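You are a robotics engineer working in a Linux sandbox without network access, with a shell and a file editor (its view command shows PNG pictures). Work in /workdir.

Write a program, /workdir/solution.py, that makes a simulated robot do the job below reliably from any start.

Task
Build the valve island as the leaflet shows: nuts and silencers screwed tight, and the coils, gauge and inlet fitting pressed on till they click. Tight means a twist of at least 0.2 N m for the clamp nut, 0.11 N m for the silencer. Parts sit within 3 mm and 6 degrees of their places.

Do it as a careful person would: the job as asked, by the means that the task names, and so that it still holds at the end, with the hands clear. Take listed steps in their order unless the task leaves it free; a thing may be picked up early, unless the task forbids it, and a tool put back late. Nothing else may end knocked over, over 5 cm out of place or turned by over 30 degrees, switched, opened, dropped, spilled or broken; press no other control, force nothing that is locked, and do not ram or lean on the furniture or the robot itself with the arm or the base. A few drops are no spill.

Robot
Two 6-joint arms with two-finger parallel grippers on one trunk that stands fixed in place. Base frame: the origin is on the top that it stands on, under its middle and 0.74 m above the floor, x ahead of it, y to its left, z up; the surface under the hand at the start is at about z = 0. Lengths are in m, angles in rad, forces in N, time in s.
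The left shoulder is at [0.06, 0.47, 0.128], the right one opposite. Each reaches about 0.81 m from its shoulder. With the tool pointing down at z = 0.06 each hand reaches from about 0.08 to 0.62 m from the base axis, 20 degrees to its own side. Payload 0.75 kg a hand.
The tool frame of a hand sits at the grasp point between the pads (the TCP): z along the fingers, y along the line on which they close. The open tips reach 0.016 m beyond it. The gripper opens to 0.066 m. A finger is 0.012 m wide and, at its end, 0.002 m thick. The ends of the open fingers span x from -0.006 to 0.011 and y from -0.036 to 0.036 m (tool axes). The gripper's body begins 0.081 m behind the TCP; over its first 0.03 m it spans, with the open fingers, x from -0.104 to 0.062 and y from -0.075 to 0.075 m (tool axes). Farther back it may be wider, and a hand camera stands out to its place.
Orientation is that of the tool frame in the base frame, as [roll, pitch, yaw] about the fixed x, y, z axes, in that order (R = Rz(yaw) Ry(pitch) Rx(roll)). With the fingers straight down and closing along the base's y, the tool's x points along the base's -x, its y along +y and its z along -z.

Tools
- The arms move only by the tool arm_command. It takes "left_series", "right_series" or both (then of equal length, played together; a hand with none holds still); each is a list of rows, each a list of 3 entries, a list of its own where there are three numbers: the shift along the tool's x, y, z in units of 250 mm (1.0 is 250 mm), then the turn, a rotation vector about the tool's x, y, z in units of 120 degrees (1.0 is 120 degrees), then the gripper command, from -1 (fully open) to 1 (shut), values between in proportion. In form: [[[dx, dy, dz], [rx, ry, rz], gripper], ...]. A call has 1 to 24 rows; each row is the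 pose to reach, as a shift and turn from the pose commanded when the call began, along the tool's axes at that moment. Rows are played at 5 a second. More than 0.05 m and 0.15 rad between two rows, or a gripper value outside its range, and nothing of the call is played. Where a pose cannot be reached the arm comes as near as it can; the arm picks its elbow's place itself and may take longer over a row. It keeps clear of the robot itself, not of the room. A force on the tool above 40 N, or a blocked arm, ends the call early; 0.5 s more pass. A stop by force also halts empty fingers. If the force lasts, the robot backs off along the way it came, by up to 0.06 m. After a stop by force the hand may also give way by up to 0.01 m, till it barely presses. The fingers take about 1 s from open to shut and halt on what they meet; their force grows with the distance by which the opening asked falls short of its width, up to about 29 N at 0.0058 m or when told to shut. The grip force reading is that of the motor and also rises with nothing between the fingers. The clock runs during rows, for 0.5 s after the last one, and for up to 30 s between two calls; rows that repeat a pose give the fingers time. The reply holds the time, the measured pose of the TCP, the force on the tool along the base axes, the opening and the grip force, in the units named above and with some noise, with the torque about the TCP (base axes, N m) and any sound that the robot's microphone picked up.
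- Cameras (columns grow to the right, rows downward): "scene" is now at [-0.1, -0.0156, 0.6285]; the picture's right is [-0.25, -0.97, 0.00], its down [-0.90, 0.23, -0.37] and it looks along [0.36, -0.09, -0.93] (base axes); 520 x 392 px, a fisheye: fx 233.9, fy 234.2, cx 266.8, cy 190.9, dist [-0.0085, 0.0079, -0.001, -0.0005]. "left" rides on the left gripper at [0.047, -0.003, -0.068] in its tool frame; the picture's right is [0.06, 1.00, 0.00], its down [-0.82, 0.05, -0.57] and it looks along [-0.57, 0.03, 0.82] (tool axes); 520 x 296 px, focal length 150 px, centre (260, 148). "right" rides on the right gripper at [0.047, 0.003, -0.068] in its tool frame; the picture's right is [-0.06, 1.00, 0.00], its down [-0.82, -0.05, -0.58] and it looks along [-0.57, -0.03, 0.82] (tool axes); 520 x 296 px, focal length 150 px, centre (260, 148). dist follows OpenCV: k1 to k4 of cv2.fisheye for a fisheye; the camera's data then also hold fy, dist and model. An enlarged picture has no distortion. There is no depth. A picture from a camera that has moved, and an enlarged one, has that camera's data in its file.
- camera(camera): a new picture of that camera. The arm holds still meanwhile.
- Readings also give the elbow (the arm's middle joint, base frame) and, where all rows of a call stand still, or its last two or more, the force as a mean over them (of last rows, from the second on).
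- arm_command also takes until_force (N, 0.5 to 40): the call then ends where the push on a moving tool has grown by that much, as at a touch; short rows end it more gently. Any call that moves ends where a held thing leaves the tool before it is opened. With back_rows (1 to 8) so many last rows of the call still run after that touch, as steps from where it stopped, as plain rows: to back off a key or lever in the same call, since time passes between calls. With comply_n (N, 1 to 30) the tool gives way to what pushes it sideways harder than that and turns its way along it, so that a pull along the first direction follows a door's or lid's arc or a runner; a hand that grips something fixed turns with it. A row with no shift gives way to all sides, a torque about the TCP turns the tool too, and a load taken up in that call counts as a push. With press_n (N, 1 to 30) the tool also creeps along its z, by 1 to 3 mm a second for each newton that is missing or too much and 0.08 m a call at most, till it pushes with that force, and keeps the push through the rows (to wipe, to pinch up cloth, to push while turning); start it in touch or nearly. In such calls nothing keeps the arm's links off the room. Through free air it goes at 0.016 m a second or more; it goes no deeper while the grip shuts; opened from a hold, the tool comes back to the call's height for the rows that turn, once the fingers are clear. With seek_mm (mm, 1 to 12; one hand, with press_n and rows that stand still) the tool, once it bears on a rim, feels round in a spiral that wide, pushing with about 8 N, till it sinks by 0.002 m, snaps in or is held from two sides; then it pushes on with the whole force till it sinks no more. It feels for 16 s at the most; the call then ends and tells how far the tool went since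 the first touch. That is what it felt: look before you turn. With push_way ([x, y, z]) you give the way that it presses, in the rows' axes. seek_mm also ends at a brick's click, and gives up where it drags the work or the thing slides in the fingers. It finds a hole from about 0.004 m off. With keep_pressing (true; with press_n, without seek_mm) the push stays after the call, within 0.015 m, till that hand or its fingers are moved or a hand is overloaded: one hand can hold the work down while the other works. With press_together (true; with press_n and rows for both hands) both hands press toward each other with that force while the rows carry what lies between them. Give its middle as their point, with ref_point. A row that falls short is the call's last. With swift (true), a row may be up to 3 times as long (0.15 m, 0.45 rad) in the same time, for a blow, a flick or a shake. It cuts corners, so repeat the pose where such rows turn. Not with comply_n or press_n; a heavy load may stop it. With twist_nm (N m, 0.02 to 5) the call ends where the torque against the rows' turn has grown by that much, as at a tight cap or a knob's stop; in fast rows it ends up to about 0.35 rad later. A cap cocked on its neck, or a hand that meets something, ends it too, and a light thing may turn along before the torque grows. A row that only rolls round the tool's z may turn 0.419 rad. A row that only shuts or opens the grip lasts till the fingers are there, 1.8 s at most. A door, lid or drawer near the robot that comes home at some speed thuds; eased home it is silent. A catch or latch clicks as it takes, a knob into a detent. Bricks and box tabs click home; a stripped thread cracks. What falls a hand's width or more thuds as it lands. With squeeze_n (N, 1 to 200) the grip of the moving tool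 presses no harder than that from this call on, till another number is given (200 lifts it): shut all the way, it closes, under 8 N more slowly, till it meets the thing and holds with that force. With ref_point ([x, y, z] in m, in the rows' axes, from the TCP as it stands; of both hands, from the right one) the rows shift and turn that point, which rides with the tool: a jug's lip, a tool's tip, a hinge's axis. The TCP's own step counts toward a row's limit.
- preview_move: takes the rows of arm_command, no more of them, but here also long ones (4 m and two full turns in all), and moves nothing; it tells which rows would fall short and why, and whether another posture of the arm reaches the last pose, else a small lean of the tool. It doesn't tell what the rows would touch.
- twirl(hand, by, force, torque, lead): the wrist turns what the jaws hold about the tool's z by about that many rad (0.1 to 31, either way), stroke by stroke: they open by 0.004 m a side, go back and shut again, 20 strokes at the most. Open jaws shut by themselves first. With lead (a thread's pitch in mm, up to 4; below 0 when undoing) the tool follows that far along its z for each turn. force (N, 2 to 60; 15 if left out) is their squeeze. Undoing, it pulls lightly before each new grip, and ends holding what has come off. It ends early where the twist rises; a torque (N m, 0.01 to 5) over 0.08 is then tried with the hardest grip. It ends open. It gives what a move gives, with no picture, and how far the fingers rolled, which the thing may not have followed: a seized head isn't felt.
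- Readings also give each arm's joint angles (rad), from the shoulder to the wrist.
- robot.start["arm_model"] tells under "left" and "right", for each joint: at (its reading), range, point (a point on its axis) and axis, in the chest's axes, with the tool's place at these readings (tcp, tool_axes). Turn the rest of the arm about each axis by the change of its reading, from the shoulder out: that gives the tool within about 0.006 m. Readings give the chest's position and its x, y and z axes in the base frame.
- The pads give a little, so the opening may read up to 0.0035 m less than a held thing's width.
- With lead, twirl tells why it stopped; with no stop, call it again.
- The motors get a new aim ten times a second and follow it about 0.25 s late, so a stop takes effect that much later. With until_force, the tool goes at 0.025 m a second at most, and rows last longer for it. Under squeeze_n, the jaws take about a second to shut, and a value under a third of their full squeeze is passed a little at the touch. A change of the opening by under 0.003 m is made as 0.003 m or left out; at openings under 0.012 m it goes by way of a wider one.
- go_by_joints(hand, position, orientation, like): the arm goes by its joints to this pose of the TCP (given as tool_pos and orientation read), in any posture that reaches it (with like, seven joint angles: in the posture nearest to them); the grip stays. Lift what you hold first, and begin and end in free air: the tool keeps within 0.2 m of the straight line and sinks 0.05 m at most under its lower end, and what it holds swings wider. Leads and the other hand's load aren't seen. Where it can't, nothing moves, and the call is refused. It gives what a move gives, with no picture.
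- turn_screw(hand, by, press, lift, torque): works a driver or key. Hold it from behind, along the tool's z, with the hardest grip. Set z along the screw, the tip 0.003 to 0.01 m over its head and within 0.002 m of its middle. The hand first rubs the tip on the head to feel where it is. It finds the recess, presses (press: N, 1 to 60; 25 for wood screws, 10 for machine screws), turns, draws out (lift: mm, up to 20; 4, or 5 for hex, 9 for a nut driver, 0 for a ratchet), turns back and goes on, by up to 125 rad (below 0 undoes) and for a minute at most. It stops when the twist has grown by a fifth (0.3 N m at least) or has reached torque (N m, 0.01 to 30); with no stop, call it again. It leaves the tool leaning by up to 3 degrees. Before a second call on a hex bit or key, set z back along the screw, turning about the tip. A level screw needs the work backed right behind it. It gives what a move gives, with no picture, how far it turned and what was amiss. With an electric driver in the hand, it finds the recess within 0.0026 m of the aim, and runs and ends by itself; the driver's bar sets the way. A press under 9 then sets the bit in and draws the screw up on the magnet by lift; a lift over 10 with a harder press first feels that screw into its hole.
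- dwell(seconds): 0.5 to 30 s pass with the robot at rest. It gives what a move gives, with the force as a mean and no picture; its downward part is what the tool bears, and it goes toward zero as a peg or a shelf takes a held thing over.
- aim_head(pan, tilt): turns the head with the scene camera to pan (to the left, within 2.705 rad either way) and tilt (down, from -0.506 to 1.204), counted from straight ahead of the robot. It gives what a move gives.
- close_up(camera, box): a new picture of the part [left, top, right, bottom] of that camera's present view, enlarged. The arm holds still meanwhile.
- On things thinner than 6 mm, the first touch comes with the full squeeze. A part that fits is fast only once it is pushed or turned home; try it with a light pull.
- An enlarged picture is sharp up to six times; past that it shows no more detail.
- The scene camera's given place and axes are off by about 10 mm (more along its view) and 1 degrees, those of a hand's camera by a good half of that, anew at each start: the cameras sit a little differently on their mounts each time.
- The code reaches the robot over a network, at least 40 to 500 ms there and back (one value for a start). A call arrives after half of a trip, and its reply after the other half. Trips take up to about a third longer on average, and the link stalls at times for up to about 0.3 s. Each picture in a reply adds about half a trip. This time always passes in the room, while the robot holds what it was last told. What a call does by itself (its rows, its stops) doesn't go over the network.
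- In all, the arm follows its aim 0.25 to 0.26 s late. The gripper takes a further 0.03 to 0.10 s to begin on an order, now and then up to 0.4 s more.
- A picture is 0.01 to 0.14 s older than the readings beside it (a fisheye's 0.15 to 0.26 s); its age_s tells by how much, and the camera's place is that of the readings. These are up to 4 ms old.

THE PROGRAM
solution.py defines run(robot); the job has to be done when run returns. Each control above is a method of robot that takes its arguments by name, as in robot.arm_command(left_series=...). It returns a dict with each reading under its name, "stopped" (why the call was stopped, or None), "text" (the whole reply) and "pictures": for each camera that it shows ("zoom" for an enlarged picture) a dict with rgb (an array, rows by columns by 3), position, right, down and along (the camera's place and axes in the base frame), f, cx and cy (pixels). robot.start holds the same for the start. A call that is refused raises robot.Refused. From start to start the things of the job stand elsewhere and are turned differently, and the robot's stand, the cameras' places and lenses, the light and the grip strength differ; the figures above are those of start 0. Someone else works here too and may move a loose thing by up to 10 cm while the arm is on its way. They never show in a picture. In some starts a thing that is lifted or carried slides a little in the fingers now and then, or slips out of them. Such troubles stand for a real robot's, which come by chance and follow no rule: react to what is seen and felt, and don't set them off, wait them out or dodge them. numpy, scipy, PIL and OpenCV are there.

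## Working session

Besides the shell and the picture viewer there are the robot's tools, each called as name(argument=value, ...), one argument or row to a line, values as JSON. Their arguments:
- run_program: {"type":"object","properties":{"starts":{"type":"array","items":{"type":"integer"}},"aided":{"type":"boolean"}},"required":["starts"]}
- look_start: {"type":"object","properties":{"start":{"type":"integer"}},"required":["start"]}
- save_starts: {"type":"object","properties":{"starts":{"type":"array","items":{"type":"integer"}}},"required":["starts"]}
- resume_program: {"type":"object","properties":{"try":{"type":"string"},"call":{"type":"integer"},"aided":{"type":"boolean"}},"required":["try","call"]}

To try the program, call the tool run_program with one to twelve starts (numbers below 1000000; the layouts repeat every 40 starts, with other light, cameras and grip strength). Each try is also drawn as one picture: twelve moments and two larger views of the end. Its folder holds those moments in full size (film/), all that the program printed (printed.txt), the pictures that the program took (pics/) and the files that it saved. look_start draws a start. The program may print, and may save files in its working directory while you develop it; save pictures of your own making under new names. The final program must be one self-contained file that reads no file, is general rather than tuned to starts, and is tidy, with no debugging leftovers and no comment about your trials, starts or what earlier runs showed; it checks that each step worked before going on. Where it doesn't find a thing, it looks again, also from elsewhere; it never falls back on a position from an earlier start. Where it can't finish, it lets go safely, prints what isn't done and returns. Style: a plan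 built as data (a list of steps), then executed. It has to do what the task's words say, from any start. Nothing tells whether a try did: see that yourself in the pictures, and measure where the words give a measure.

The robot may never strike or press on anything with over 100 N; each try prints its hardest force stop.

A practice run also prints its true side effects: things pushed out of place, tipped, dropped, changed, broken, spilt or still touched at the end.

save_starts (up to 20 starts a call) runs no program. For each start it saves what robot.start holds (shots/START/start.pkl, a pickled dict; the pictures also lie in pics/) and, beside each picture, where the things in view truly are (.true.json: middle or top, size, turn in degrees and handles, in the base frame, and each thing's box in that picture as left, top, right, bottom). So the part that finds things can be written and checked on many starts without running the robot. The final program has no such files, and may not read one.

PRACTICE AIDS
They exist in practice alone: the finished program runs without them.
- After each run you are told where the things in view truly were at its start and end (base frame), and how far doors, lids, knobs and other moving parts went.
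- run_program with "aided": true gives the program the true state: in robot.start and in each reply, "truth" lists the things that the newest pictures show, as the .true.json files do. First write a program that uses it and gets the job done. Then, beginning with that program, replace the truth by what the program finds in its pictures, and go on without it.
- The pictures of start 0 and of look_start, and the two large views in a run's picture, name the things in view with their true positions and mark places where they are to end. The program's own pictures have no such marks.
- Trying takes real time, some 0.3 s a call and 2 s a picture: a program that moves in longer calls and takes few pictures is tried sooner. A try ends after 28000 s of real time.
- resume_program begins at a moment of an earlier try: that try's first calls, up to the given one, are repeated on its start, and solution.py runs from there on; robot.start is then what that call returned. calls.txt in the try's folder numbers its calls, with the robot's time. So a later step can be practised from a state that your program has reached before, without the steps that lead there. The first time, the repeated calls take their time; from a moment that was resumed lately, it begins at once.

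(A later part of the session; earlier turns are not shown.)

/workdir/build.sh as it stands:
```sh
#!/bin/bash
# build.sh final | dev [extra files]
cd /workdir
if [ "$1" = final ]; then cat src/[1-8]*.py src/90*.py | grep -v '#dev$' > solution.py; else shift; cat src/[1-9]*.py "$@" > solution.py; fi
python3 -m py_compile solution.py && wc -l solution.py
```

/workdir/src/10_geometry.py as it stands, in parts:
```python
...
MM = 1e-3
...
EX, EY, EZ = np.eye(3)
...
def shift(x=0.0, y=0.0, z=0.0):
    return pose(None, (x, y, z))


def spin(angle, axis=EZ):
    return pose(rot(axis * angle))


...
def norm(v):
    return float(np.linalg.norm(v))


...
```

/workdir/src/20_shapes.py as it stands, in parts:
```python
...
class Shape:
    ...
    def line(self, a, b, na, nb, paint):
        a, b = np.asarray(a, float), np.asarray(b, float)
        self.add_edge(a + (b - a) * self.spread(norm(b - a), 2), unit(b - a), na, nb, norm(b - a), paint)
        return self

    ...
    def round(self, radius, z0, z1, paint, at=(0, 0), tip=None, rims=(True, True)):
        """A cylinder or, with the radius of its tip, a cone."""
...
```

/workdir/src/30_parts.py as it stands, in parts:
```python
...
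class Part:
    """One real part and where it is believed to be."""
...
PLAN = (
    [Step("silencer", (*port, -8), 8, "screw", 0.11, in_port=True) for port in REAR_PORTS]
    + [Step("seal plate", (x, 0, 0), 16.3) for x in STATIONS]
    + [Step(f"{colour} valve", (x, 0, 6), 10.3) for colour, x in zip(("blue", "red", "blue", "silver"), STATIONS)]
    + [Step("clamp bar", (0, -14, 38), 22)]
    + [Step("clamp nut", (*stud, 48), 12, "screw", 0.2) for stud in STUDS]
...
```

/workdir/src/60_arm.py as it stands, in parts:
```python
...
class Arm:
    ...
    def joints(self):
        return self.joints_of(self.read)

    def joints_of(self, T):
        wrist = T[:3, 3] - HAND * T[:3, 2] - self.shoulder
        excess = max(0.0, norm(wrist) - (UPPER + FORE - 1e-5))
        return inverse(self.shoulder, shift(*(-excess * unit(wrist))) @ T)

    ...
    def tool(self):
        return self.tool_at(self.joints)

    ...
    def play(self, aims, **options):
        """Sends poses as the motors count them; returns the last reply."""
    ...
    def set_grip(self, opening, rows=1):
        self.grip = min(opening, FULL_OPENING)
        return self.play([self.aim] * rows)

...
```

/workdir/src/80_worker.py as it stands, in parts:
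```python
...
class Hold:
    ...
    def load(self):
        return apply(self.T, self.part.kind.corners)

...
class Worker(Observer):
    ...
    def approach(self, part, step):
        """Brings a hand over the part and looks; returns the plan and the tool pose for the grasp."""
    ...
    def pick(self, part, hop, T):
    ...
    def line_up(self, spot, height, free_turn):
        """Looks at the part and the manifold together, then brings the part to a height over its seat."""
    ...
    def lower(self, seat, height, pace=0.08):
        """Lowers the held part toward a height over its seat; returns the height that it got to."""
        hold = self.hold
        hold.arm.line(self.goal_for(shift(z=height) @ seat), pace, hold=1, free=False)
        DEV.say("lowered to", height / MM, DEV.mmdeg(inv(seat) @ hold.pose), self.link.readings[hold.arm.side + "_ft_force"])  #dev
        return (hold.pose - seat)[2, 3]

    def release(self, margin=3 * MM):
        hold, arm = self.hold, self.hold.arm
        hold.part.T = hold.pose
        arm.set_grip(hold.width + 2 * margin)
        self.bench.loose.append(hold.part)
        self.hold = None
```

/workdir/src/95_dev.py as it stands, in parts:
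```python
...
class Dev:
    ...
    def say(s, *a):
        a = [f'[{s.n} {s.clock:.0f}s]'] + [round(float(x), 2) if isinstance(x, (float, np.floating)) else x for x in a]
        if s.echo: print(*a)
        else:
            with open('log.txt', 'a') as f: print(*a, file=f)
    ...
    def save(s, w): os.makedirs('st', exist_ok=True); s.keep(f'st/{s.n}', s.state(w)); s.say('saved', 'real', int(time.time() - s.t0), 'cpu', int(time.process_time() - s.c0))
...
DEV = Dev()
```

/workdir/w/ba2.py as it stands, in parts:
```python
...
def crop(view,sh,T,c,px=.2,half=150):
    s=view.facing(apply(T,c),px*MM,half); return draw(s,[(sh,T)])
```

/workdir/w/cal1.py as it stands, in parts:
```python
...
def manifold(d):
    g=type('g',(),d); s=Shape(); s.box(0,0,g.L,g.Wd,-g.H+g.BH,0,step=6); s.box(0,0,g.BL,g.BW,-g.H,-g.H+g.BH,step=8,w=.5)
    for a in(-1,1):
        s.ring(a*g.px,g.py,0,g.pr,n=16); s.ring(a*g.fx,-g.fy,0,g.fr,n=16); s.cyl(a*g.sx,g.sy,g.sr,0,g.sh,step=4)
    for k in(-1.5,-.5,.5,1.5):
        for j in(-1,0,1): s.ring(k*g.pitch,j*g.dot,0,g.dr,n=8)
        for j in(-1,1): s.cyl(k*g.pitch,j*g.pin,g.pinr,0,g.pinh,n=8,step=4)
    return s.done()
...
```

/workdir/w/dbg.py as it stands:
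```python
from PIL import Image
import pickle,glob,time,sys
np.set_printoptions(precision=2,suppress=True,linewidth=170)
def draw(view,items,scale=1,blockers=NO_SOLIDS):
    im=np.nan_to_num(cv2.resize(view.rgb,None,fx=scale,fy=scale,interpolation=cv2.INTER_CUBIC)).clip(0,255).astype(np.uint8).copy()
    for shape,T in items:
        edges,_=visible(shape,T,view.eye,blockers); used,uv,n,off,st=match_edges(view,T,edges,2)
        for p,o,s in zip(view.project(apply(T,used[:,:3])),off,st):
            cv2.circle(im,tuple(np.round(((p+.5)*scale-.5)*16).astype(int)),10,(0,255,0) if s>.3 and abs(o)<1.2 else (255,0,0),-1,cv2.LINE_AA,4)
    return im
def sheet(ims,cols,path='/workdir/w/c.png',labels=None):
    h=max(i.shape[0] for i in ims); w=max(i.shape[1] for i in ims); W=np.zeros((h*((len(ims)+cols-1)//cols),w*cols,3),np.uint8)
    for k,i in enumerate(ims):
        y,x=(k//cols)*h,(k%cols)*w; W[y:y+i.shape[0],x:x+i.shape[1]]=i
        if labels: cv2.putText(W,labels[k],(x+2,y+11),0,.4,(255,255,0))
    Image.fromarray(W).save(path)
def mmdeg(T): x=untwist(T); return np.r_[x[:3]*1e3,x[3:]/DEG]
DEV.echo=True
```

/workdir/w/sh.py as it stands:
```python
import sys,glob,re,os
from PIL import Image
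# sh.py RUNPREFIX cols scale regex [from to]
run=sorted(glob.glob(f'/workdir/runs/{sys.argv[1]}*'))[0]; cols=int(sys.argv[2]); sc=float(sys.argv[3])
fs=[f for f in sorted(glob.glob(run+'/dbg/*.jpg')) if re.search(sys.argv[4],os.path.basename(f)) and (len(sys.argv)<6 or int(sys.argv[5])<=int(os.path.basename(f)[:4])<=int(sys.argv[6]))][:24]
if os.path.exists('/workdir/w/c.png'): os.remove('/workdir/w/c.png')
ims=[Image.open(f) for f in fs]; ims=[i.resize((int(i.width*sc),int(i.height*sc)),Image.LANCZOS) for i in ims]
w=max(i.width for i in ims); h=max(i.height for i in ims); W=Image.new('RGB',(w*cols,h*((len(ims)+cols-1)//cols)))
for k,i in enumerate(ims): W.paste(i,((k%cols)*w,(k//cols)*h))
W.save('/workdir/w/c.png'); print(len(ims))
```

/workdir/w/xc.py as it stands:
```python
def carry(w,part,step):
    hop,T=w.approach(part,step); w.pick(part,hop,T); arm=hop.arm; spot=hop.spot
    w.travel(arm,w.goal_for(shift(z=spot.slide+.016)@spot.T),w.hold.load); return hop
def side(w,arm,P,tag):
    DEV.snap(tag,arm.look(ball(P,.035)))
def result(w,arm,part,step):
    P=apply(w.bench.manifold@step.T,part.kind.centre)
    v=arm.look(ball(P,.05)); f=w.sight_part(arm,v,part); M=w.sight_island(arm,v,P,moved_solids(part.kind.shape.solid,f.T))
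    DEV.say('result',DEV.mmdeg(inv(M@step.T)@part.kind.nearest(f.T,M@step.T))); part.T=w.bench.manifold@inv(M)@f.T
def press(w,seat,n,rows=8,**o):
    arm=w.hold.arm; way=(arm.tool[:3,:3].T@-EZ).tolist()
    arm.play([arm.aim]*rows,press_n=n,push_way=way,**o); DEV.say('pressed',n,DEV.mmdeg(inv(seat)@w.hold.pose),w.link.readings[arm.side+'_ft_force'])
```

View /workdir/runs/013_start1/film.png

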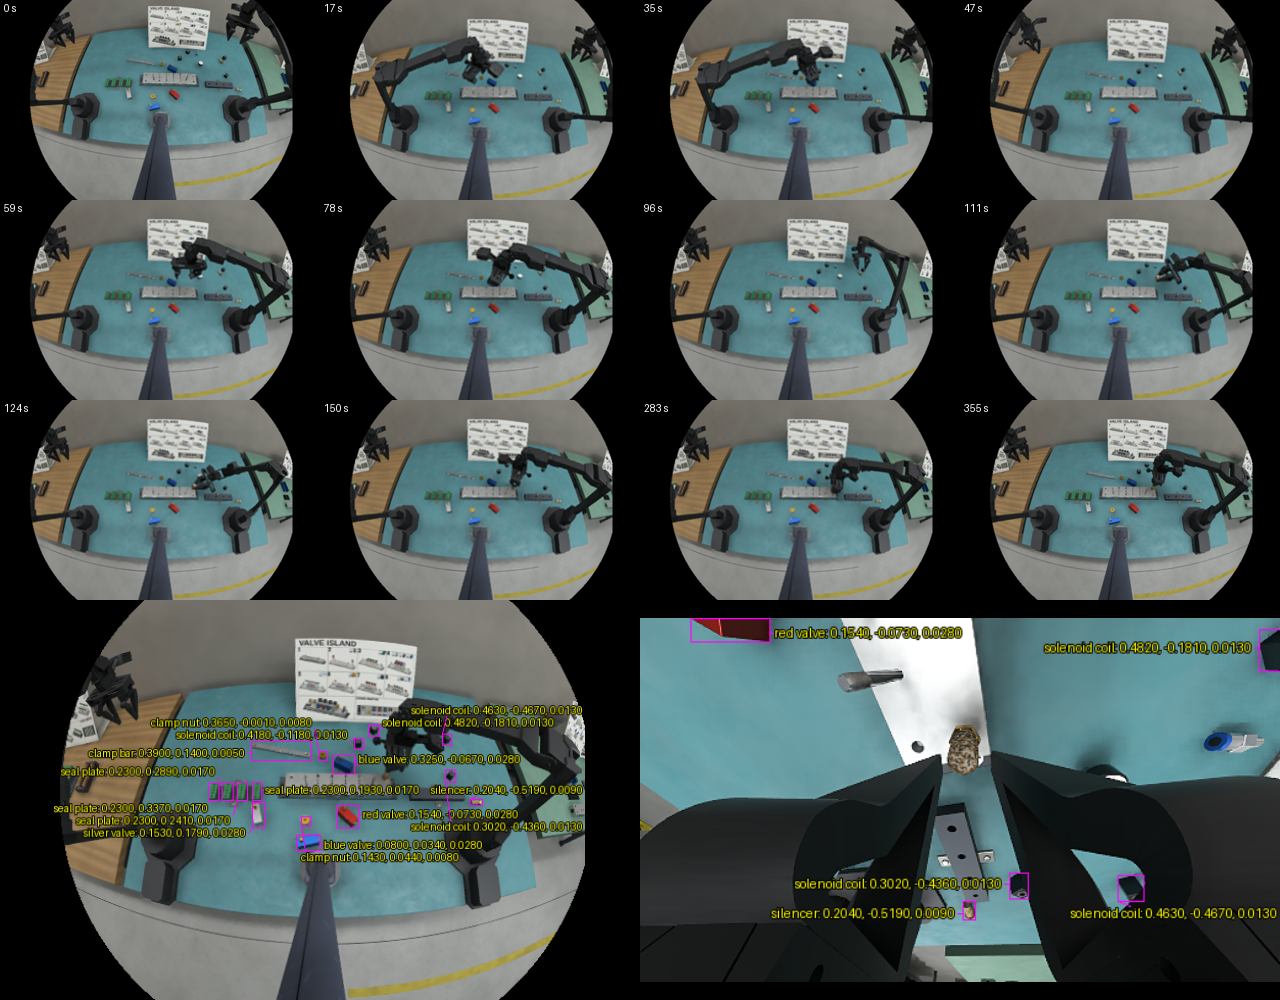

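```bash
cd /workdir; cat w/lib.py; cat runs/013_start1/pics/091_zoom.json; python3 - <<'E'
from PIL import Image
ims=[Image.open(f'/workdir/runs/013_start1/pics/{n:03d}_zoom.png') for n in (84,91,94,97,100,77)]
W=Image.new('RGB',(3*660,2*760))
boxes=[(190,110,330,270),(160,110,320,296),(160,110,320,296),(160,110,320,296),(150,100,290,260),(180,80,330,250)]
for k,(i,b) in enumerate(zip(ims,boxes)):
    c=i.crop(b); c=c.resize((c.width*4,c.height*4),Image.LANCZOS); W.paste(c,((k%3)*660,(k//3)*760))
W.save('/workdir/w/c.png')
E
```

```text
import glob
for _f in sorted(glob.glob('/workdir/src/[1-9]*.py'))+['/workdir/w/dbg.py']: exec(compile(open(_f).read(),_f,'exec'))
{"position": [0.278, -0.1397, 0.1227], "right": [0.9897, -0.1412, 0.0223], "down": [-0.1258, -0.7862, 0.6051], "along": [-0.0679, -0.6017, -0.7959], "f": 372.4, "cx": 243.3, "cy": 238.2, "age_s": 0.019}
```

View /workdir/w/c.png

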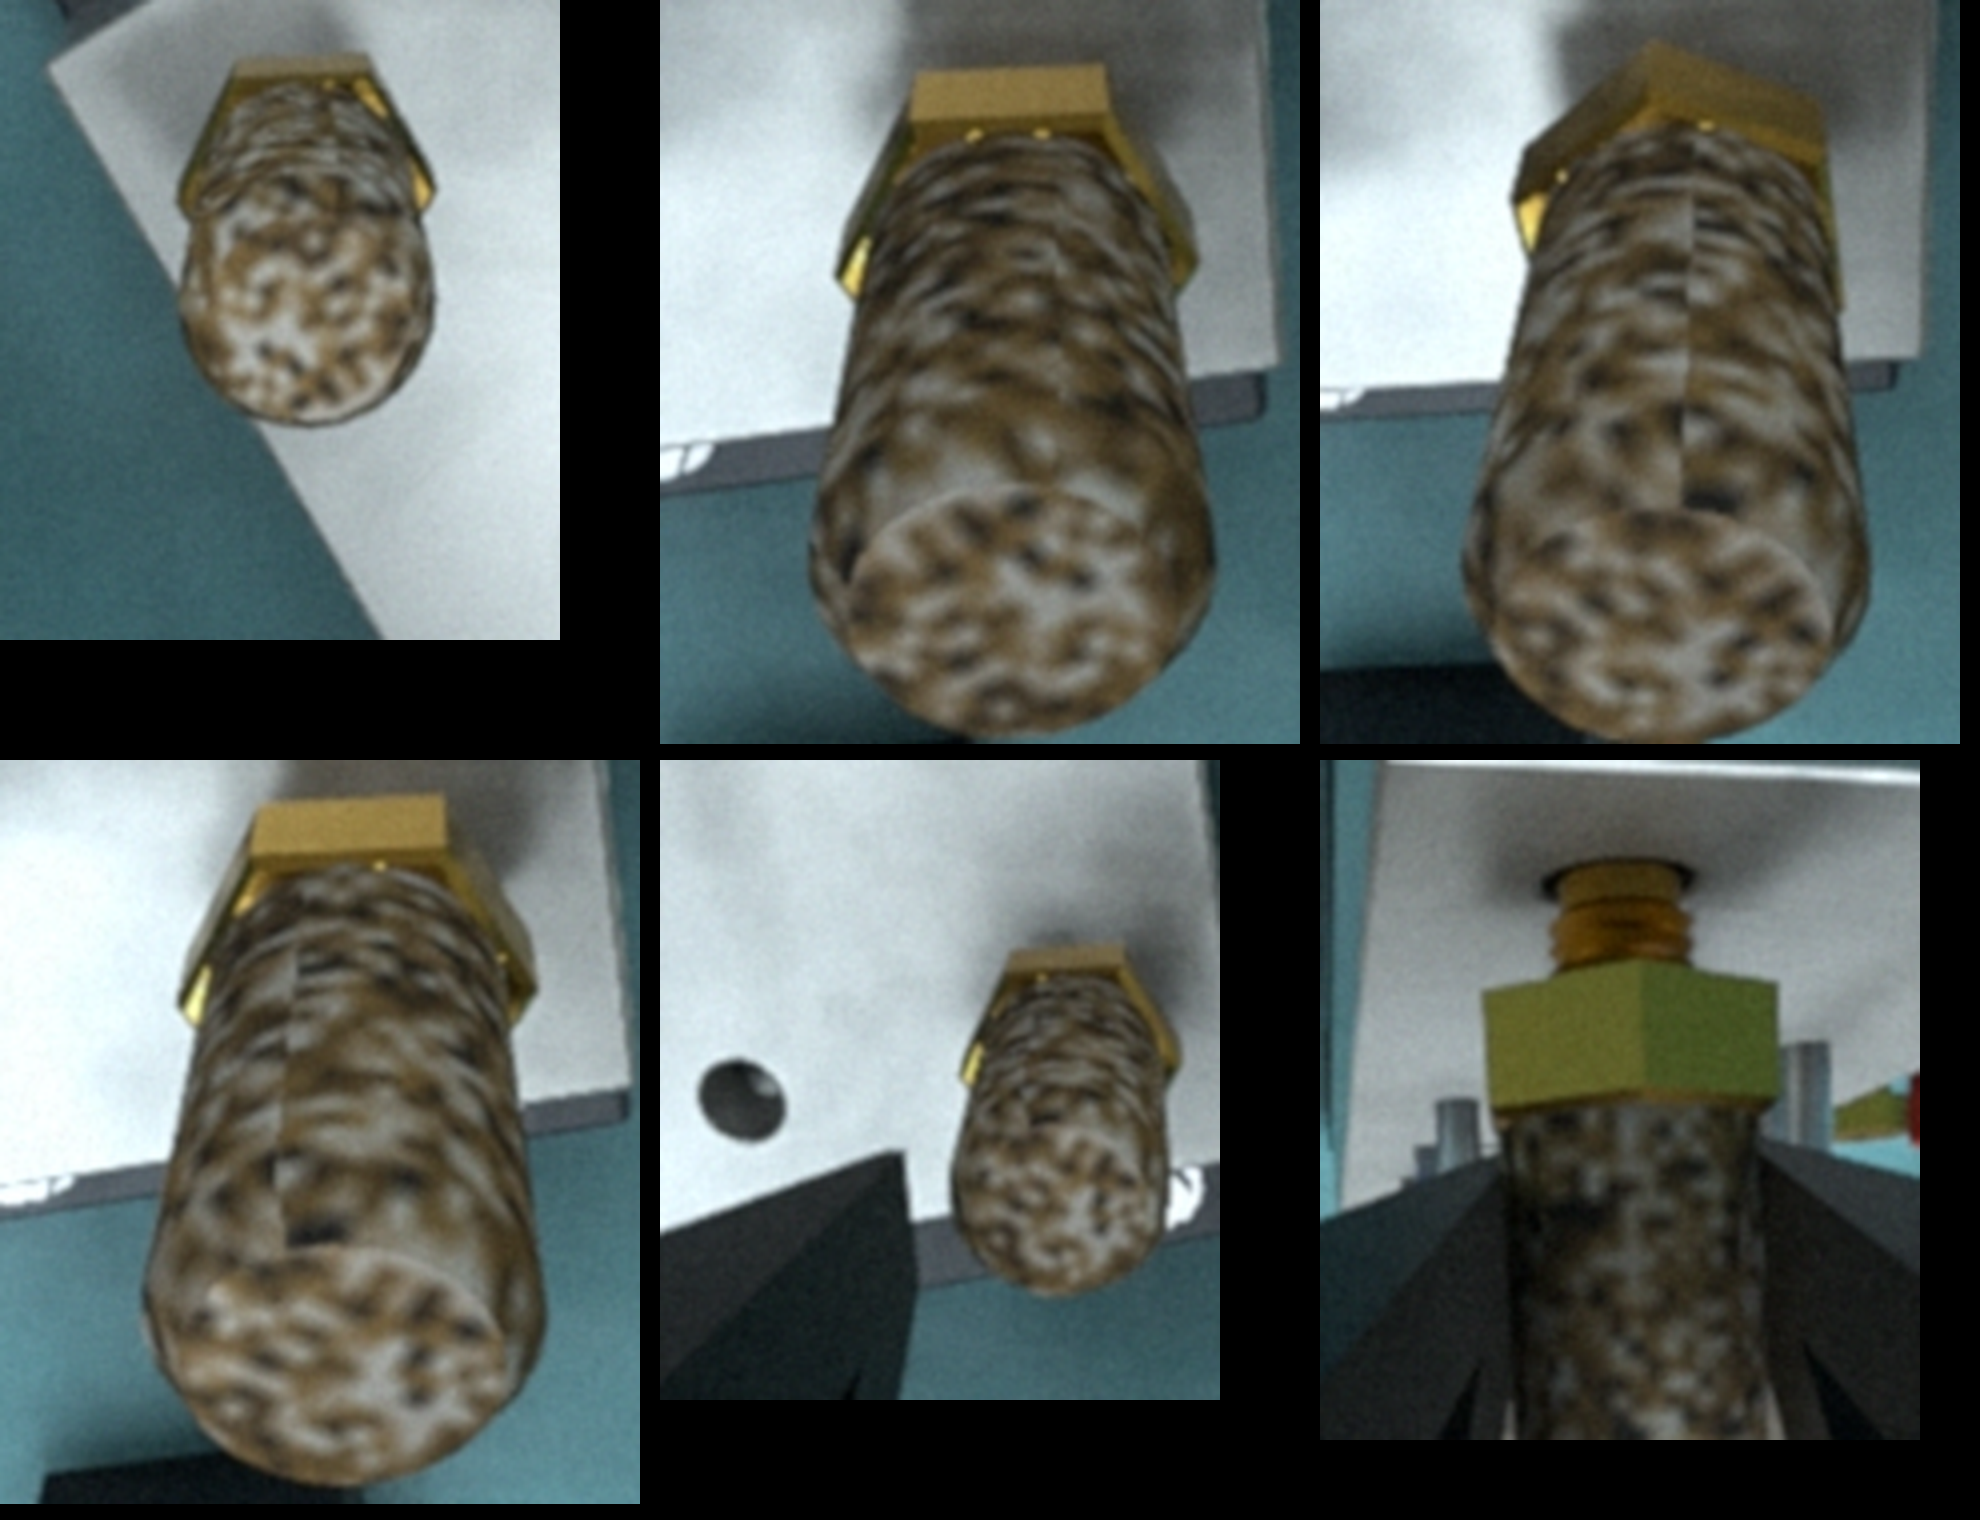

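```bash
cd /workdir; cat > w/x5.py <<'E'
def tq(w,arm):
    r=w.link.readings; return round(float(np.dot(r[arm.side+'_wrist_torque'],arm.read[:3,2])),3)
def rollrows(arm,by,step=.4):
    n=int(abs(by)/step)+1; return [arm.aim@spin(by*(k+1)/n) for k in range(n)]
def run(robot):
  w=DEV.load(robot,'/workdir/runs/013_start1/st/62.pkl'); b=w.bench
  try:
    step=PLAN[1]; seat=b.manifold@step.T
    part=min((p for p in b.loose if p.kind is step.kind),key=lambda p:norm(p.middle-seat[:3,3]))
    hop,T=w.approach(part,step); w.pick(part,hop,T); arm=hop.arm
    def log(tag): DEV.say(tag,(arm.tool[:3,3]-seat[:3,3])/MM,'j6',arm.joints[5],'lag',(arm.joints_of(arm.aim)-arm.joints)*1e3,'tq',tq(w,arm),w.link.readings[arm.side+'_ft_force'],arm.opening/MM,w.link.readings[arm.side+'_gripper_force'])
    log('start')
    for k in range(7):
        arm.set_grip(.028); log('open')
        arm.play(rollrows(arm,-2.6-arm.joints[5])); log('back'); side(w,arm,seat[:3,3]+EZ*.02,'back')
        arm.set_grip(0); log('shut')
        for j in range(4):
            r=arm.play(rollrows(arm,1.3,.27),press_n=4,twist_nm=.3 if k<6 else 1.5); log('turn')
            if r['stopped']: break
        if r['stopped']: break
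    for j in range(8):
        r=arm.play(rollrows(arm,.1,.05)+[arm.aim@spin(.1)]); log('more')
    w.release(); log('open'); side(w,arm,seat[:3,3]+EZ*.02,'end'); arm.line(shift(z=.05)@arm.tool); result(w,arm,part,step)
    b.loose.remove(part); b.installed.append(Part(part.kind,step.T)); DEV.save(w)
    for step in PLAN[17:19]:
        part=next(p for p in b.loose if p.kind is step.kind); seat=b.manifold@step.T
        for leg in range(3):
            hop=carry(w,part,step); arm=hop.arm; spot=hop.spot
            if spot.slide==0:
                w.lower(spot.T,-.001,.15); w.release(); arm.line(shift(z=.05)@arm.tool); continue
            w.line_up(spot,spot.slide+.003,True); seat=w.line_up(spot,spot.slide+.003,True)
            h=w.lower(seat,spot.slide-.005); side(w,arm,seat[:3,3]+EZ*.02,'in1')
            h=w.lower(seat,spot.slide-.010); side(w,arm,seat[:3,3]+EZ*.02,'in2')
            if spot.final:
                for n in (5,12,20,28):
                    press(w,seat,n,10); side(w,arm,seat[:3,3]+EZ*.02,'p%d'%n)
            w.release(); arm.line(shift(z=.05)@arm.tool); result(w,arm,part,step); DEV.save(w)
            if spot.final: break
        b.loose.remove(part); b.installed.append(Part(part.kind,step.T)); DEV.save(w)
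  except Exception: DEV.say(traceback.format_exc())
E
./build.sh dev w/xc.py w/x5.py; python3 -c "
import pickle; d=pickle.load(open('/workdir/runs/013_start1/st/62.pkl','rb')); print([(n,T[:3,3].round(3).tolist(),round(s,2)) for n,T,s in d['loose']])"
```

```text
1946 solution.py
[('blue valve', [0.337, -0.073, 0.001], np.float64(0.87)), ('seal plate', [0.255, 0.341, 0.0], np.float64(0.87)), ('blue valve', [0.093, 0.031, 0.0], np.float64(0.85)), ('seal plate', [0.246, 0.285, 0.015], np.float64(0.85)), ('seal plate', [0.252, 0.193, 0.0], np.float64(0.82)), ('clamp nut', [0.375, -0.007, 0.0], np.float64(0.84)), ('clamp bar', [0.405, 0.134, 0.002], np.float64(0.76)), ('red valve', [0.166, -0.078, 0.0], np.float64(0.77)), ('seal plate', [0.253, 0.242, 0.0], np.float64(0.78)), ('clamp nut', [0.155, 0.04, 0.0], np.float64(0.79)), ('coil', [0.306, -0.436, 0.0], np.float64(0.75)), ('gauge', [0.379, -0.258, 0.0], np.float64(0.74)), ('coil', [0.427, -0.124, 0.0], np.float64(0.74)), ('coil', [0.49, -0.187, 0.0], np.float64(0.73)), ('silver valve', [0.168, 0.176, 0.0], np.float64(0.68)), ('coil', [0.463, -0.467, 0.0], np.float64(0.66)), ('silencer', [0.207, -0.538, 0.01], np.float64(0.56)), ('inlet fitting', [0.501, -0.254, 0.007], np.float64(0.53)), ('silencer', [0.274, -0.192, 0.032], np.float64(0.52))]
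```

resume_program(
  try="013_start1",
  call=62,
)

```text
start 1: the program ran to its end; ended at 369 s after 137 calls; force stops 1, the hardest at 40 N; side effects: none; picture: runs/014_start1/film.png
truly, at the start (base frame, m): clamp bar middle [0.39, 0.14, 0.005], turned 77.0 degrees; seal plate middle [0.23, 0.337, 0.017], turned -90.0 degrees; blue valve middle [0.325, -0.067, 0.028], turned -30.0 degrees; seal plate middle [0.23, 0.289, 0.017], turned -90.0 degrees; red valve middle [0.154, -0.073, 0.028], turned -45.0 degrees; seal plate middle [0.23, 0.241, 0.017], turned -90.0 degrees; blue valve middle [0.08, 0.034, 0.028], turned 14.0 degrees; seal plate middle [0.23, 0.193, 0.017], turned -90.0 degrees; silver valve middle [0.153, 0.179, 0.028], turned -74.0 degrees; solenoid coil middle [0.418, -0.118, 0.013], turned 100.0 degrees; solenoid coil middle [0.302, -0.436, 0.013], turned 135.0 degrees; solenoid coil middle [0.482, -0.181, 0.013], turned 37.0 degrees; solenoid coil middle [0.463, -0.467, 0.013], turned 23.0 degrees; clamp nut middle [0.365, -0.001, 0.008], turned 85.0 degrees; clamp nut middle [0.143, 0.044, 0.008], turned 115.0 degrees; silencer middle [0.204, -0.519, 0.009], turned 178.0 degrees
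truly, at the end (base frame, m): clamp bar middle [0.39, 0.14, 0.005], turned 77.0 degrees; seal plate middle [0.23, 0.337, 0.017], turned -90.0 degrees; blue valve middle [0.325, -0.067, 0.028], turned -30.0 degrees; seal plate middle [0.23, 0.289, 0.017], turned -90.0 degrees; red valve middle [0.154, -0.073, 0.028], turned -45.0 degrees; seal plate middle [0.23, 0.241, 0.017], turned -90.0 degrees; blue valve middle [0.08, 0.034, 0.028], turned 14.0 degrees; seal plate middle [0.23, 0.193, 0.017], turned -90.0 degrees; silver valve middle [0.153, 0.179, 0.028], turned -74.0 degrees; solenoid coil middle [0.418, -0.118, 0.013], turned 100.0 degrees; solenoid coil middle [0.302, -0.436, 0.013], turned 135.0 degrees; solenoid coil middle [0.482, -0.181, 0.013], turned 37.0 degrees; solenoid coil middle [0.463, -0.467, 0.013], turned 23.0 degrees; clamp nut middle [0.365, -0.001, 0.008], turned 85.0 degrees; clamp nut middle [0.143, 0.044, 0.008], turned 115.0 degrees; silencer middle [0.204, -0.519, 0.009], turned 178.0 degrees
```

```bash
cd /workdir; cat runs/014_start1/log.txt; python3 w/sh.py 014 4 0.75 ''
```

```text
[62 0s] hop silencer right cost 0.08 legs 1 slant 0.0 checked 2 [ 274.3  -191.84   31.58   -0.67   -0.78  -28.  ] -> [ 274.28 -191.91   24.37    0.      0.    -30.99]
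[64 150s] part silencer 0.63 [-1.12 -1.81 -0.4 ] low 31.13
[64 150s] hop silencer right cost 0.04 legs 1 slant 0.0 checked 2 [ 272.74 -193.58   31.57   -0.75    0.33  -27.53] -> [ 274.28 -191.91   24.37    0.      0.    -30.99]
[67 156s] at grasp [ 0.25 -0.69  2.59 -0.31  0.78  0.02]
[68 158s] gripped 16.5 18.0 33.0
[68 158s] start [-1.21 -1.49 40.85] j6 -0.16 lag [ 1.4  -0.2   4.59 -4.02 -0.87  6.04] tq -0.01 [0.7, 0.5, 7.3] 16.5 33.0
[69 159s] open [-1.8  -1.89 39.24] j6 -0.16 lag [ 0.29 -0.5  -1.23 -3.07  6.15 -0.82] tq 0.02 [0.7, 2.3, 1.9] 27.6 0.1
[70 161s] back [-1.91 -2.28 38.54] j6 -2.6 lag [ 0.8  -1.11 -3.13 -3.19  7.83 -5.76] tq -0.04 [0.7, 2.2, 0.7] 27.6 0.1
[72 162s] shut [-2.87 -1.46 38.35] j6 -2.6 lag [-1.87 -1.01 -3.97 -5.14  9.63 -4.48] tq 0.06 [0.9, 2.4, 1.1] 17.9 33.4
[73 164s] turn [-2.31  0.81 37.99] j6 -1.31 lag [0. 0. 0. 0. 0. 0.] tq 0.0 [-0.1, 0.8, 7.7] 17.9 33.3
[74 165s] turn [ 0.14  0.9  37.55] j6 -0.01 lag [0. 0. 0. 0. 0. 0.] tq 0.01 [1.4, 2.3, 12.7] 17.9 32.9
[75 167s] turn [ 1.33 -1.7  37.24] j6 1.28 lag [0. 0. 0. 0. 0. 0.] tq -0.04 [-1.0, -2.1, 10.8] 17.9 33.2
[76 169s] turn [-0.87 -2.99 36.86] j6 2.58 lag [0. 0. 0. 0. 0. 0.] tq -0.05 [-2.2, -2.4, 14.2] 17.9 32.6
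[77 170s] open [-0.89 -2.53 33.65] j6 2.59 lag [ -1.59  -5.8   -4.49   1.4   11.78 -11.71] tq -0.01 [-0.2, -0.7, 0.6] 27.9 0.0
[78 173s] back [-1.13 -3.32 32.65] j6 -2.6 lag [ -1.02  -7.63  -5.96   2.    11.27 -16.45] tq -0.01 [-0.5, 0.4, 2.1] 27.9 0.0
[80 174s] shut [-2.34 -1.52 32.66] j6 -2.6 lag [ -6.21  -6.34  -7.64   0.49  17.25 -13.04] tq 0.02 [0.0, 0.8, 2.3] 19.8 33.1
[81 176s] turn [-1.91  0.34 32.27] j6 -1.31 lag [0. 0. 0. 0. 0. 0.] tq 0.04 [0.4, 0.9, 5.8] 19.8 32.5
[82 178s] turn [ 0.13  0.38 32.07] j6 -0.01 lag [0. 0. 0. 0. 0. 0.] tq 0.02 [2.2, 2.8, 7.2] 19.8 33.3
[83 180s] turn [ 0.44 -1.43 31.24] j6 1.29 lag [0. 0. 0. 0. 0. 0.] tq 0.01 [0.5, -0.6, 9.5] 19.5 33.1
[84 181s] turn [-0.89 -1.57 30.95] j6 2.59 lag [0. 0. 0. 0. 0. 0.] tq -0.04 [-1.5, 1.1, 12.6] 17.9 32.8
[85 182s] open [-1.41 -2.34 28.77] j6 2.6 lag [ 0.59 -5.11 -1.61 -0.88  0.2  -4.09] tq 0.0 [-0.8, -0.4, 1.9] 27.9 0.1
[86 186s] back [-1.05 -3.46 26.75] j6 -2.59 lag [  1.96  -9.62  -3.35   2.02   1.81 -12.35] tq 0.01 [-0.5, -0.8, 0.6] 27.9 0.1
[88 187s] shut [-2.35 -1.46 26.76] j6 -2.59 lag [-3.79 -8.63 -4.62  0.51  7.67 -9.49] tq 0.01 [0.4, 1.2, 1.8] 19.1 33.2
[89 189s] turn [-1.62  0.18 26.26] j6 -1.3 lag [0. 0. 0. 0. 0. 0.] tq -0.02 [0.3, 0.5, 3.9] 17.9 33.2
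[90 190s] turn [-0.19  0.05 25.96] j6 0.0 lag [0. 0. 0. 0. 0. 0.] tq 0.03 [0.5, 1.0, 7.8] 17.9 32.8
[91 192s] turn [ 0.25 -1.25 25.66] j6 1.3 lag [0. 0. 0. 0. 0. 0.] tq 0.03 [-1.1, -0.3, 8.8] 17.9 33.0
[92 194s] turn [-0.91 -1.9  25.26] j6 2.59 lag [0. 0. 0. 0. 0. 0.] tq -0.04 [-0.8, -0.8, 8.8] 17.9 32.9
[93 195s] open [-3.14 -1.91 24.59] j6 2.6 lag [-3.39 -0.53 -2.06 -3.35 -2.83 -5.59] tq -0.02 [-3.4, -3.1, 8.5] 27.2 0.0
[94 198s] back [ 3.69 -3.56 24.11] j6 -2.58 lag [ 10.31  -3.04  -0.17   6.15   9.17 -20.96] tq 0.04 [1.9, -1.0, 3.0] 27.9 0.1
[96 199s] shut [-0.22 -0.79 24.43] j6 -2.59 lag [ -2.39  -1.15  -1.6    4.13   9.86 -17.53] tq 0.07 [2.0, 3.6, 5.0] 17.9 33.3
[97 201s] turn [-0.56 -1.26 24.24] j6 -1.31 lag [0. 0. 0. 0. 0. 0.] tq -0.07 [-1.1, -0.8, 5.3] 17.9 33.1
[98 203s] turn [-1.15 -1.24 24.24] j6 -0.01 lag [0. 0. 0. 0. 0. 0.] tq -0.05 [-0.7, 0.7, 8.6] 17.9 33.2
[99 205s] turn [-1.43 -0.73 24.35] j6 1.29 lag [0. 0. 0. 0. 0. 0.] tq -0.13 [-1.6, -0.9, 0.8] 17.9 32.7
[100 206s] turn [-0.88 -0.25 24.25] j6 2.58 lag [0. 0. 0. 0. 0. 0.] tq -0.09 [0.9, 2.4, 4.7] 17.9 33.4
[101 207s] open [-4.42  0.3  24.5 ] j6 2.59 lag [ -6.1    0.56   0.05  -5.93  -8.86 -14.71] tq -0.05 [-3.4, -0.1, 12.3] 27.0 0.0
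[102 211s] back [ 4.84 -3.51 24.31] j6 -2.58 lag [ 15.79  -0.28   0.68   5.79   3.72 -39.52] tq 0.13 [1.9, -0.1, 4.6] 27.9 0.6
[104 212s] shut [ 1.04 -0.23 24.24] j6 -2.58 lag [  3.09  -1.26   1.76   2.51   3.25 -31.31] tq 0.04 [0.5, 1.1, 2.7] 18.1 33.2
[105 214s] turn [ 0.11 -2.56 24.04] j6 -1.31 lag [0. 0. 0. 0. 0. 0.] tq -0.11 [0.3, 1.6, 2.1] 17.9 33.2
[106 215s] turn [-1.82 -2.38 24.16] j6 -0.0 lag [0. 0. 0. 0. 0. 0.] tq -0.08 [-1.8, -1.4, 5.8] 17.9 33.0
[107 217s] turn [-2.62 -0.28 24.28] j6 1.29 lag [0. 0. 0. 0. 0. 0.] tq -0.16 [-0.4, 3.3, 1.5] 17.9 33.3
[108 219s] turn [-0.62  1.02 24.06] j6 2.59 lag [0. 0. 0. 0. 0. 0.] tq -0.08 [1.6, 4.2, 7.8] 17.9 33.2
[109 220s] open [-4.46  1.55 24.28] j6 2.61 lag [ -8.5    1.49  -1.33  -2.28  -7.68 -17.09] tq -0.04 [-3.5, 0.5, 12.1] 27.0 0.0
[110 223s] back [22.81 -7.52 24.08] j6 -2.5 lag [  54.59   -7.1    10.05   25.     25.45 -115.57] tq 0.84 [19.9, 11.5, -6.2] 29.1 4.0
[112 225s] shut [11.7   3.62 24.08] j6 -2.58 lag [ 17.12  -9.61  13.66  11.86  26.88 -40.32] tq 0.13 [14.3, 14.9, -0.9] 10.7 33.5
[113 226s] turn [  7.71 -11.91  24.13] j6 -1.34 lag [0. 0. 0. 0. 0. 0.] tq -0.23 [-2.2, -11.6, 14.7] 10.7 32.7
[114 228s] turn [ -9.53 -12.2   24.61] j6 -0.02 lag [0. 0. 0. 0. 0. 0.] tq -0.1 [-11.1, -13.4, 2.2] 10.5 33.2
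[115 230s] turn [-14.52   3.01  24.18] j6 1.27 lag [0. 0. 0. 0. 0. 0.] tq -0.29 [-7.1, 2.6, -0.3] 10.3 33.0
[116 232s] turn [-0.22 13.24 24.22] j6 2.57 lag [0. 0. 0. 0. 0. 0.] tq -0.14 [10.8, 20.9, 0.0] 10.1 33.1
[117 233s] open [-6.19 10.97 23.93] j6 2.59 lag [ -9.54   0.74  -1.9    0.14 -23.43 -24.94] tq -0.09 [-1.7, 9.8, 10.5] 27.6 0.0
[118 235s]    > arm_command {} stopped in row 8 (right hand): the force on the tool passed its limit at 40 N (the readings are from after the stop); the commanded pose is now the measured one stops so far: 1, the hardest at 40 N | stopped in row 8 (right hand): the force on the tool passed its limit at 40 N (the readings are from after the stop); the commanded pose is now the measured one
[118 235s] back [ 4.67 -2.99 24.33] j6 0.41 lag [0. 0. 0. 0. 0. 0.] tq 0.06 [0.1, -0.1, 1.5] 28.2 1.0
[120 237s]    > arm_command {} None stops so far: 1, the hardest at 40 N
[120 237s] shut [ 1.85  0.76 24.27] j6 0.41 lag [-10.16   0.01  -0.27  -5.83   6.44  -4.03] tq 0.02 [-0.3, 2.8, 0.6] 17.9 32.8
[121 238s]    > arm_command {'press_n': 4, 'twist_nm': 1.5} None stops so far: 1, the hardest at 40 N
[121 238s] turn [ 1.42 -3.19 24.14] j6 1.68 lag [0. 0. 0. 0. 0. 0.] tq -0.13 [-5.3, -5.0, 8.9] 17.9 33.0
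[122 240s]    > arm_command {'press_n': 4, 'twist_nm': 1.5} None stops so far: 1, the hardest at 40 N
[122 240s] turn [-2.15 -3.43 24.38] j6 2.99 lag [0. 0. 0. 0. 0. 0.] tq -0.09 [-7.6, -5.8, 7.0] 17.9 33.2
[123 241s]    > arm_command {'press_n': 4, 'twist_nm': 1.5} None right hand out of reach, approached as far as the arm can: row 1 (row 1: joint 6 at its end (1 is at the shoulder); short by 0.0 m and 0.192 rad) | stops so far: 1, the hardest at 40 N
[123 241s] turn [-2.25 -3.31 24.39] j6 3.05 lag [0. 0. 0. 0. 0. 0.] tq -0.12 [-8.8, -7.1, 5.1] 17.9 33.1
[124 242s]    > arm_command {'press_n': 4, 'twist_nm': 1.5} None right hand out of reach, approached as far as the arm can: row 1 (row 1: joint 6 at its end (1 is at the shoulder); short by 0.0 m and 0.262 rad) | stops so far: 1, the hardest at 40 N
[124 242s] turn [-2.24 -3.29 24.41] j6 3.05 lag [0. 0. 0. 0. 0. 0.] tq -0.14 [-8.8, -7.2, 4.3] 17.9 32.6
[125 243s]    > arm_command {} None right hand out of reach, approached as far as the arm can: row 2 (row 2: joint 6 at its end (1 is at the shoulder); short by 0.003 m and 0.052 rad) | stops so far: 1, the hardest at 40 N
[125 243s] more [-2.34 -3.26 24.43] j6 3.05 lag [0. 0. 0. 0. 0. 0.] tq -0.11 [-9.7, -6.8, 2.3] 17.9 33.0
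[126 244s]    > arm_command {} None right hand out of reach, approached as far as the arm can: row 3 (row 3: joint 6 at its end (1 is at the shoulder); short by 0.003 m and 0.07 rad) | stops so far: 1, the hardest at 40 N
[126 244s] more [-2.16 -3.25 24.6 ] j6 3.05 lag [0. 0. 0. 0. 0. 0.] tq -0.18 [-9.9, -5.6, 7.4] 17.9 32.8
[127 245s]    > arm_command {} None right hand out of reach, approached as far as the arm can: row 3 (row 3: joint 6 at its end (1 is at the shoulder); short by 0.003 m and 0.07 rad) | stops so far: 1, the hardest at 40 N
[127 245s] more [-1.98 -3.28 24.75] j6 3.05 lag [0. 0. 0. 0. 0. 0.] tq -0.21 [-10.4, -3.2, 7.7] 17.9 32.9
[128 247s]    > arm_command {} None right hand out of reach, approached as far as the arm can: row 3 (row 3: joint 6 at its end (1 is at the shoulder); short by 0.003 m and 0.07 rad) | stops so far: 1, the hardest at 40 N
[128 247s] more [-1.79 -3.38 25.22] j6 3.05 lag [0. 0. 0. 0. 0. 0.] tq -0.21 [-12.0, -2.9, 7.7] 18.1 32.6
[129 248s]    > arm_command {} None right hand out of reach, approached as far as the arm can: row 3 (row 3: joint 6 at its end (1 is at the shoulder); short by 0.004 m and 0.07 rad) | stops so far: 1, the hardest at 40 N
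[129 248s] more [-1.58 -3.37 25.42] j6 3.04 lag [0. 0. 0. 0. 0. 0.] tq -0.19 [-12.3, -2.2, 8.6] 18.1 33.2
[130 249s]    > arm_command {} None right hand out of reach, approached as far as the arm can: row 3 (row 3: joint 6 at its end (1 is at the shoulder); short by 0.003 m and 0.07 rad) | stops so far: 1, the hardest at 40 N
[130 249s] more [-1.37 -3.3  25.67] j6 3.05 lag [0. 0. 0. 0. 0. 0.] tq -0.18 [-14.6, -1.2, 4.2] 18.2 32.6
[131 250s]    > arm_command {} None right hand out of reach, approached as far as the arm can: row 3 (row 3: joint 6 at its end (1 is at the shoulder); short by 0.003 m and 0.07 rad) | stops so far: 1, the hardest at 40 N
[131 250s] more [-1.16 -3.31 25.85] j6 3.04 lag [0. 0. 0. 0. 0. 0.] tq -0.21 [-14.7, 1.8, 8.0] 18.5 33.4
[132 252s]    > arm_command {} None right hand out of reach, approached as far as the arm can: row 3 (row 3: joint 6 at its end (1 is at the shoulder); short by 0.003 m and 0.07 rad) | stops so far: 1, the hardest at 40 N
[132 252s] more [-0.97 -3.48 25.88] j6 3.04 lag [0. 0. 0. 0. 0. 0.] tq -0.27 [-15.5, 1.5, 11.7] 18.5 32.9
[133 253s]    > arm_command {} None stops so far: 1, the hardest at 40 N
[133 253s] open [ 2.62 -3.94 26.52] j6 3.06 lag [ 11.51   1.27   0.28  -7.17   7.27 -18.88] tq -0.02 [-12.0, 4.4, 7.4] 25.6 4.2
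[135 254s]    > arm_command {} None right hand out of reach, approached as far as the arm can: row 3 (row 3: joint 6 at its end (1 is at the shoulder); short by 0.012 m and 0.017 rad) | stops so far: 1, the hardest at 40 N
[136 254s] part silencer 0.47 [-7.26 -2.13  1.92] low 17.57
[136 254s] island 0.71 368.53 [-0.45 -0.77 -0.07] [-0.18 -0.15 -0.05]
[136 254s] result [  3.08 -12.4   -6.17  -7.88   3.48   1.18]
[136 254s] saved real 136 cpu 1
[136 254s] hop gauge right cost 6.94 legs 2 slant 15.0 checked 19 [ 379.19 -258.27    0.02   -0.31   -0.2    -6.39] -> [ 242.34   83.38   20.37   -0.     -0.   -105.99]
[137 257s]    > arm_command {} None right hand out of reach, approached as far as the arm can: row 3 (row 3: joint 6 at its end (1 is at the shoulder); short by 0.02 m and 0.017 rad) | stops so far: 1, the hardest at 40 N
[138 262s]    > arm_command {} None stops so far: 1, the hardest at 40 N
[139 268s]    > arm_command {} None stops so far: 1, the hardest at 40 N
[140 269s]    > arm_command {} None stops so far: 1, the hardest at 40 N
[141 269s] part gauge 0.95 [-3.3  -2.18 -1.28] low -1.27
[141 269s] hop gauge right cost 6.92 legs 2 slant 15.0 checked 7 [ 375.81 -260.37    0.01   -0.11    0.06    0.62] -> [ 242.34   83.38   20.37   -0.     -0.   -105.99]
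[142 273s]    > arm_command {} None stops so far: 1, the hardest at 40 N
[143 274s]    > arm_command {} None stops so far: 1, the hardest at 40 N
[144 276s]    > arm_command {} None stops so far: 1, the hardest at 40 N
[144 276s] at grasp [ 0.22  0.36 -0.74 -0.08 -0.05 -0.03]
[145 278s]    > arm_command {} None stops so far: 1, the hardest at 40 N
[145 278s] gripped 30.4 32.0 32.8
[146 283s]    > arm_command {} None stops so far: 1, the hardest at 40 N
[147 285s]    > arm_command {} None stops so far: 1, the hardest at 40 N
[148 286s]    > arm_command {} None stops so far: 1, the hardest at 40 N
[149 286s] held 0.84 [ 0.19  0.26 -2.32] [-0.8  -0.9   1.26]
[149 286s] island 0.77 93.46 [1.3  1.16 0.36] [ 0.   -0.01  0.03]
[149 286s] off [ 3.31 -0.51 26.17  1.01 -0.97 -0.  ]
[150 290s]    > arm_command {} None stops so far: 1, the hardest at 40 N
[151 291s]    > arm_command {} None stops so far: 1, the hardest at 40 N
[152 293s]    > arm_command {} None stops so far: 1, the hardest at 40 N
[153 294s]    > arm_command {} None stops so far: 1, the hardest at 40 N
[154 296s]    > arm_command {} None stops so far: 1, the hardest at 40 N
[154 296s] settled 4 [ 0.9  -1.28 12.11 -0.32 -0.31  0.29]
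[155 296s] held 0.82 [ 0.19  0.02 -0.11] [-0.03  0.66  0.09]
[155 296s] island 0.92 107.53 [ 3.06  0.73 -1.57] [-0.05 -0.01 -0.09]
[155 296s] off [ 1.07 -2.4  14.4  -0.57  0.31  0.  ]
[156 298s]    > arm_command {} None stops so far: 1, the hardest at 40 N
[157 300s]    > arm_command {} None stops so far: 1, the hardest at 40 N
[158 302s]    > arm_command {} None stops so far: 1, the hardest at 40 N
[158 302s] settled 3 [-0.34  0.49 14.36  0.02  0.11  0.01]
[159 304s]    > arm_command {} None stops so far: 1, the hardest at 40 N
[159 304s] lowered to 7.0 [-0.6  -0.49  8.17 -0.07  0.05 -0.01] [-0.6, -1.0, 1.0]
[161 305s]    > arm_command {} None stops so far: 1, the hardest at 40 N
[161 305s] lowered to 2.0 [-0.63 -0.41  3.98 -0.16 -0.01 -0.01] [0.0, 1.7, 1.8]
[163 306s]    > arm_command {} None stops so far: 1, the hardest at 40 N
[164 309s]    > arm_command {} None stops so far: 1, the hardest at 40 N
[165 309s] part gauge 0.68 [-0.66  0.94 -1.31] low 21.42
[165 309s] island 0.96 215.5 [ 2.76  1.31 -2.28] [-0.2   0.1  -0.06]
[165 309s] result [-0.6  -0.15  3.39 -0.4   0.85  6.27]
[165 309s] saved real 183 cpu 5
[165 309s] hop gauge left cost 0.03 legs 1 slant 0.0 checked 2 [ 242.2    83.98   23.76    0.11    1.11 -114.72] -> [ 242.34   83.38   20.37   -0.     -0.   -120.99]
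[166 315s]    > arm_command {} None stops so far: 1, the hardest at 40 N
[167 320s]    > arm_command {} None stops so far: 1, the hardest at 40 N
[168 321s]    > arm_command {} None stops so far: 1, the hardest at 40 N
[169 321s] part gauge 0.88 [-0.74 -0.08 -4.62] low 19.11
[169 321s] hop gauge left cost 0.05 legs 1 slant 0.0 checked 2 [ 241.71   83.69   23.73    0.48   -0.05 -110.41] -> [ 242.34   83.38   20.37   -0.     -0.   -120.99]
[170 324s]    > arm_command {} None stops so far: 1, the hardest at 40 N
[171 326s]    > arm_command {} None stops so far: 1, the hardest at 40 N
[171 326s] at grasp [-2.09 -0.86 -2.07  0.   -0.21  0.06]
[172 327s]    > arm_command {} None stops so far: 1, the hardest at 40 N
[172 327s] at grasp [ 1.24 -0.2   1.78 -0.03  0.07  0.04]
[173 328s]    > arm_command {} None stops so far: 1, the hardest at 40 N
[173 328s] gripped 30.3 32.0 33.2
[174 330s]    > arm_command {} None stops so far: 1, the hardest at 40 N
[175 331s]    > arm_command {} None stops so far: 1, the hardest at 40 N
[176 331s] held 0.79 [-0.44 -0.11 -0.58] [  0.15   0.21 -25.37]
[176 331s] island 0.87 152.45 [-1.58  0.59 -0.8 ] [ 0.07 -0.1  -0.08]
[176 331s] off [ 1.05  2.94 30.19 -0.33 -0.05  0.  ]
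[177 334s]    > arm_command {} None stops so far: 1, the hardest at 40 N
[178 336s]    > arm_command {} None stops so far: 1, the hardest at 40 N
[179 337s]    > arm_command {} None stops so far: 1, the hardest at 40 N
[179 337s] settled 2 [ 0.42  0.09 15.39  0.09 -0.03 -0.02]
[180 337s] held 0.79 [-0.2  -0.54  0.03] [ -0.15   0.12 -22.  ]
[180 337s] island 0.93 80.18 [-1.57  0.79 -1.06] [0.05 0.03 0.19]
[180 337s] off [ 0.41 -0.13 15.53  0.32 -0.02 -0.  ]
[180 337s] settled 0 [ 0.41 -0.13 15.53  0.32 -0.02 -0.  ]
[181 339s]    > arm_command {} None stops so far: 1, the hardest at 40 N
[181 339s] lowered to 7.0 [ 0.15 -0.14  7.73 -0.15  0.21 -0.09] [-0.1, -1.1, 2.5]
[183 341s]    > arm_command {} None stops so far: 1, the hardest at 40 N
[183 341s] lowered to 2.0 [-0.18  0.08  2.84 -0.07  0.11  0.12] [0.0, -0.1, 1.9]
[185 344s]    > arm_command {'press_n': 5, 'push_way': [-0.0004195146322188371, -0.0015269792755558738, 0.9999987461700964]} None stops so far: 1, the hardest at 40 N
[185 344s] pressed 5 [0.3  0.24 0.35 0.07 0.02 0.08] [-0.1, -0.6, 4.6]
[187 347s]    > arm_command {'press_n': 12, 'push_way': [0.0015093949151898545, -0.002136397468578285, 0.9999965787605707]} None stops so far: 1, the hardest at 40 N
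[187 347s] pressed 12 [ 0.71  0.29  0.19  0.1  -0.15  0.04] [-1.1, 1.5, 13.9]
[189 350s]    > arm_command {'press_n': 20, 'push_way': [0.004675376241016781, -0.002122318603073188, 0.9999868182234963]} None heard: snap | stops so far: 1, the hardest at 40 N
[189 350s] pressed 20 [ 0.68  0.24 -0.43  0.17 -0.55  0.06] [-3.1, 4.5, 21.4]
[191 352s]    > arm_command {'press_n': 28, 'push_way': [0.011267013197216824, -0.00250697153414513, 0.9999333825347272]} None stops so far: 1, the hardest at 40 N
[191 352s] pressed 28 [ 0.77  0.42 -0.47  0.22 -0.83  0.08] [-4.5, 9.1, 30.9]
[193 354s]    > arm_command {} None stops so far: 1, the hardest at 40 N
[194 356s]    > arm_command {} None stops so far: 1, the hardest at 40 N
[195 356s] part gauge 0.87 [-0.03 -0.29 -0.41] low 18.21
[195 356s] island 0.89 140.62 [-1.76  0.67 -0.55] [-0.07  0.24  0.01]
[195 356s] result [ 0.54  0.84 -1.57  0.76 -0.19 -5.81]
[195 356s] saved real 223 cpu 7
[195 356s] saved real 223 cpu 7
[195 356s] hop inlet fitting right cost 9.13 legs 2 slant 45.0 checked 37 [ 500.69 -254.17    7.36  -74.28  -57.93   59.28] -> [ 237.58 -191.58   21.37    0.      0.     89.01]
[196 362s]    > arm_command {} None stops so far: 1, the hardest at 40 N
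[197 367s]    > arm_command {} None stops so far: 1, the hardest at 40 N
[198 368s]    > arm_command {} None stops so far: 1, the hardest at 40 N
[199 368s] part inlet fitting 0.29 [43.51 12.62  0.07] low 0.45
[199 368s] Traceback (most recent call last):
  File "solution.py", line 1934, in run
    hop=carry(w,part,step); arm=hop.arm; spot=hop.spot
  File "solution.py", line 1896, in carry
    hop,T=w.approach(part,step); w.pick(part,hop,T); arm=hop.arm; spot=hop.spot
          ~~~~~~~~~~^^^^^^^^^^^
  File "solution.py", line 1782, in approach
    raise Setback(f"the {part.kind.name} is not where it was")
<run_path>.Setback: the inlet fitting is not where it was

24
```

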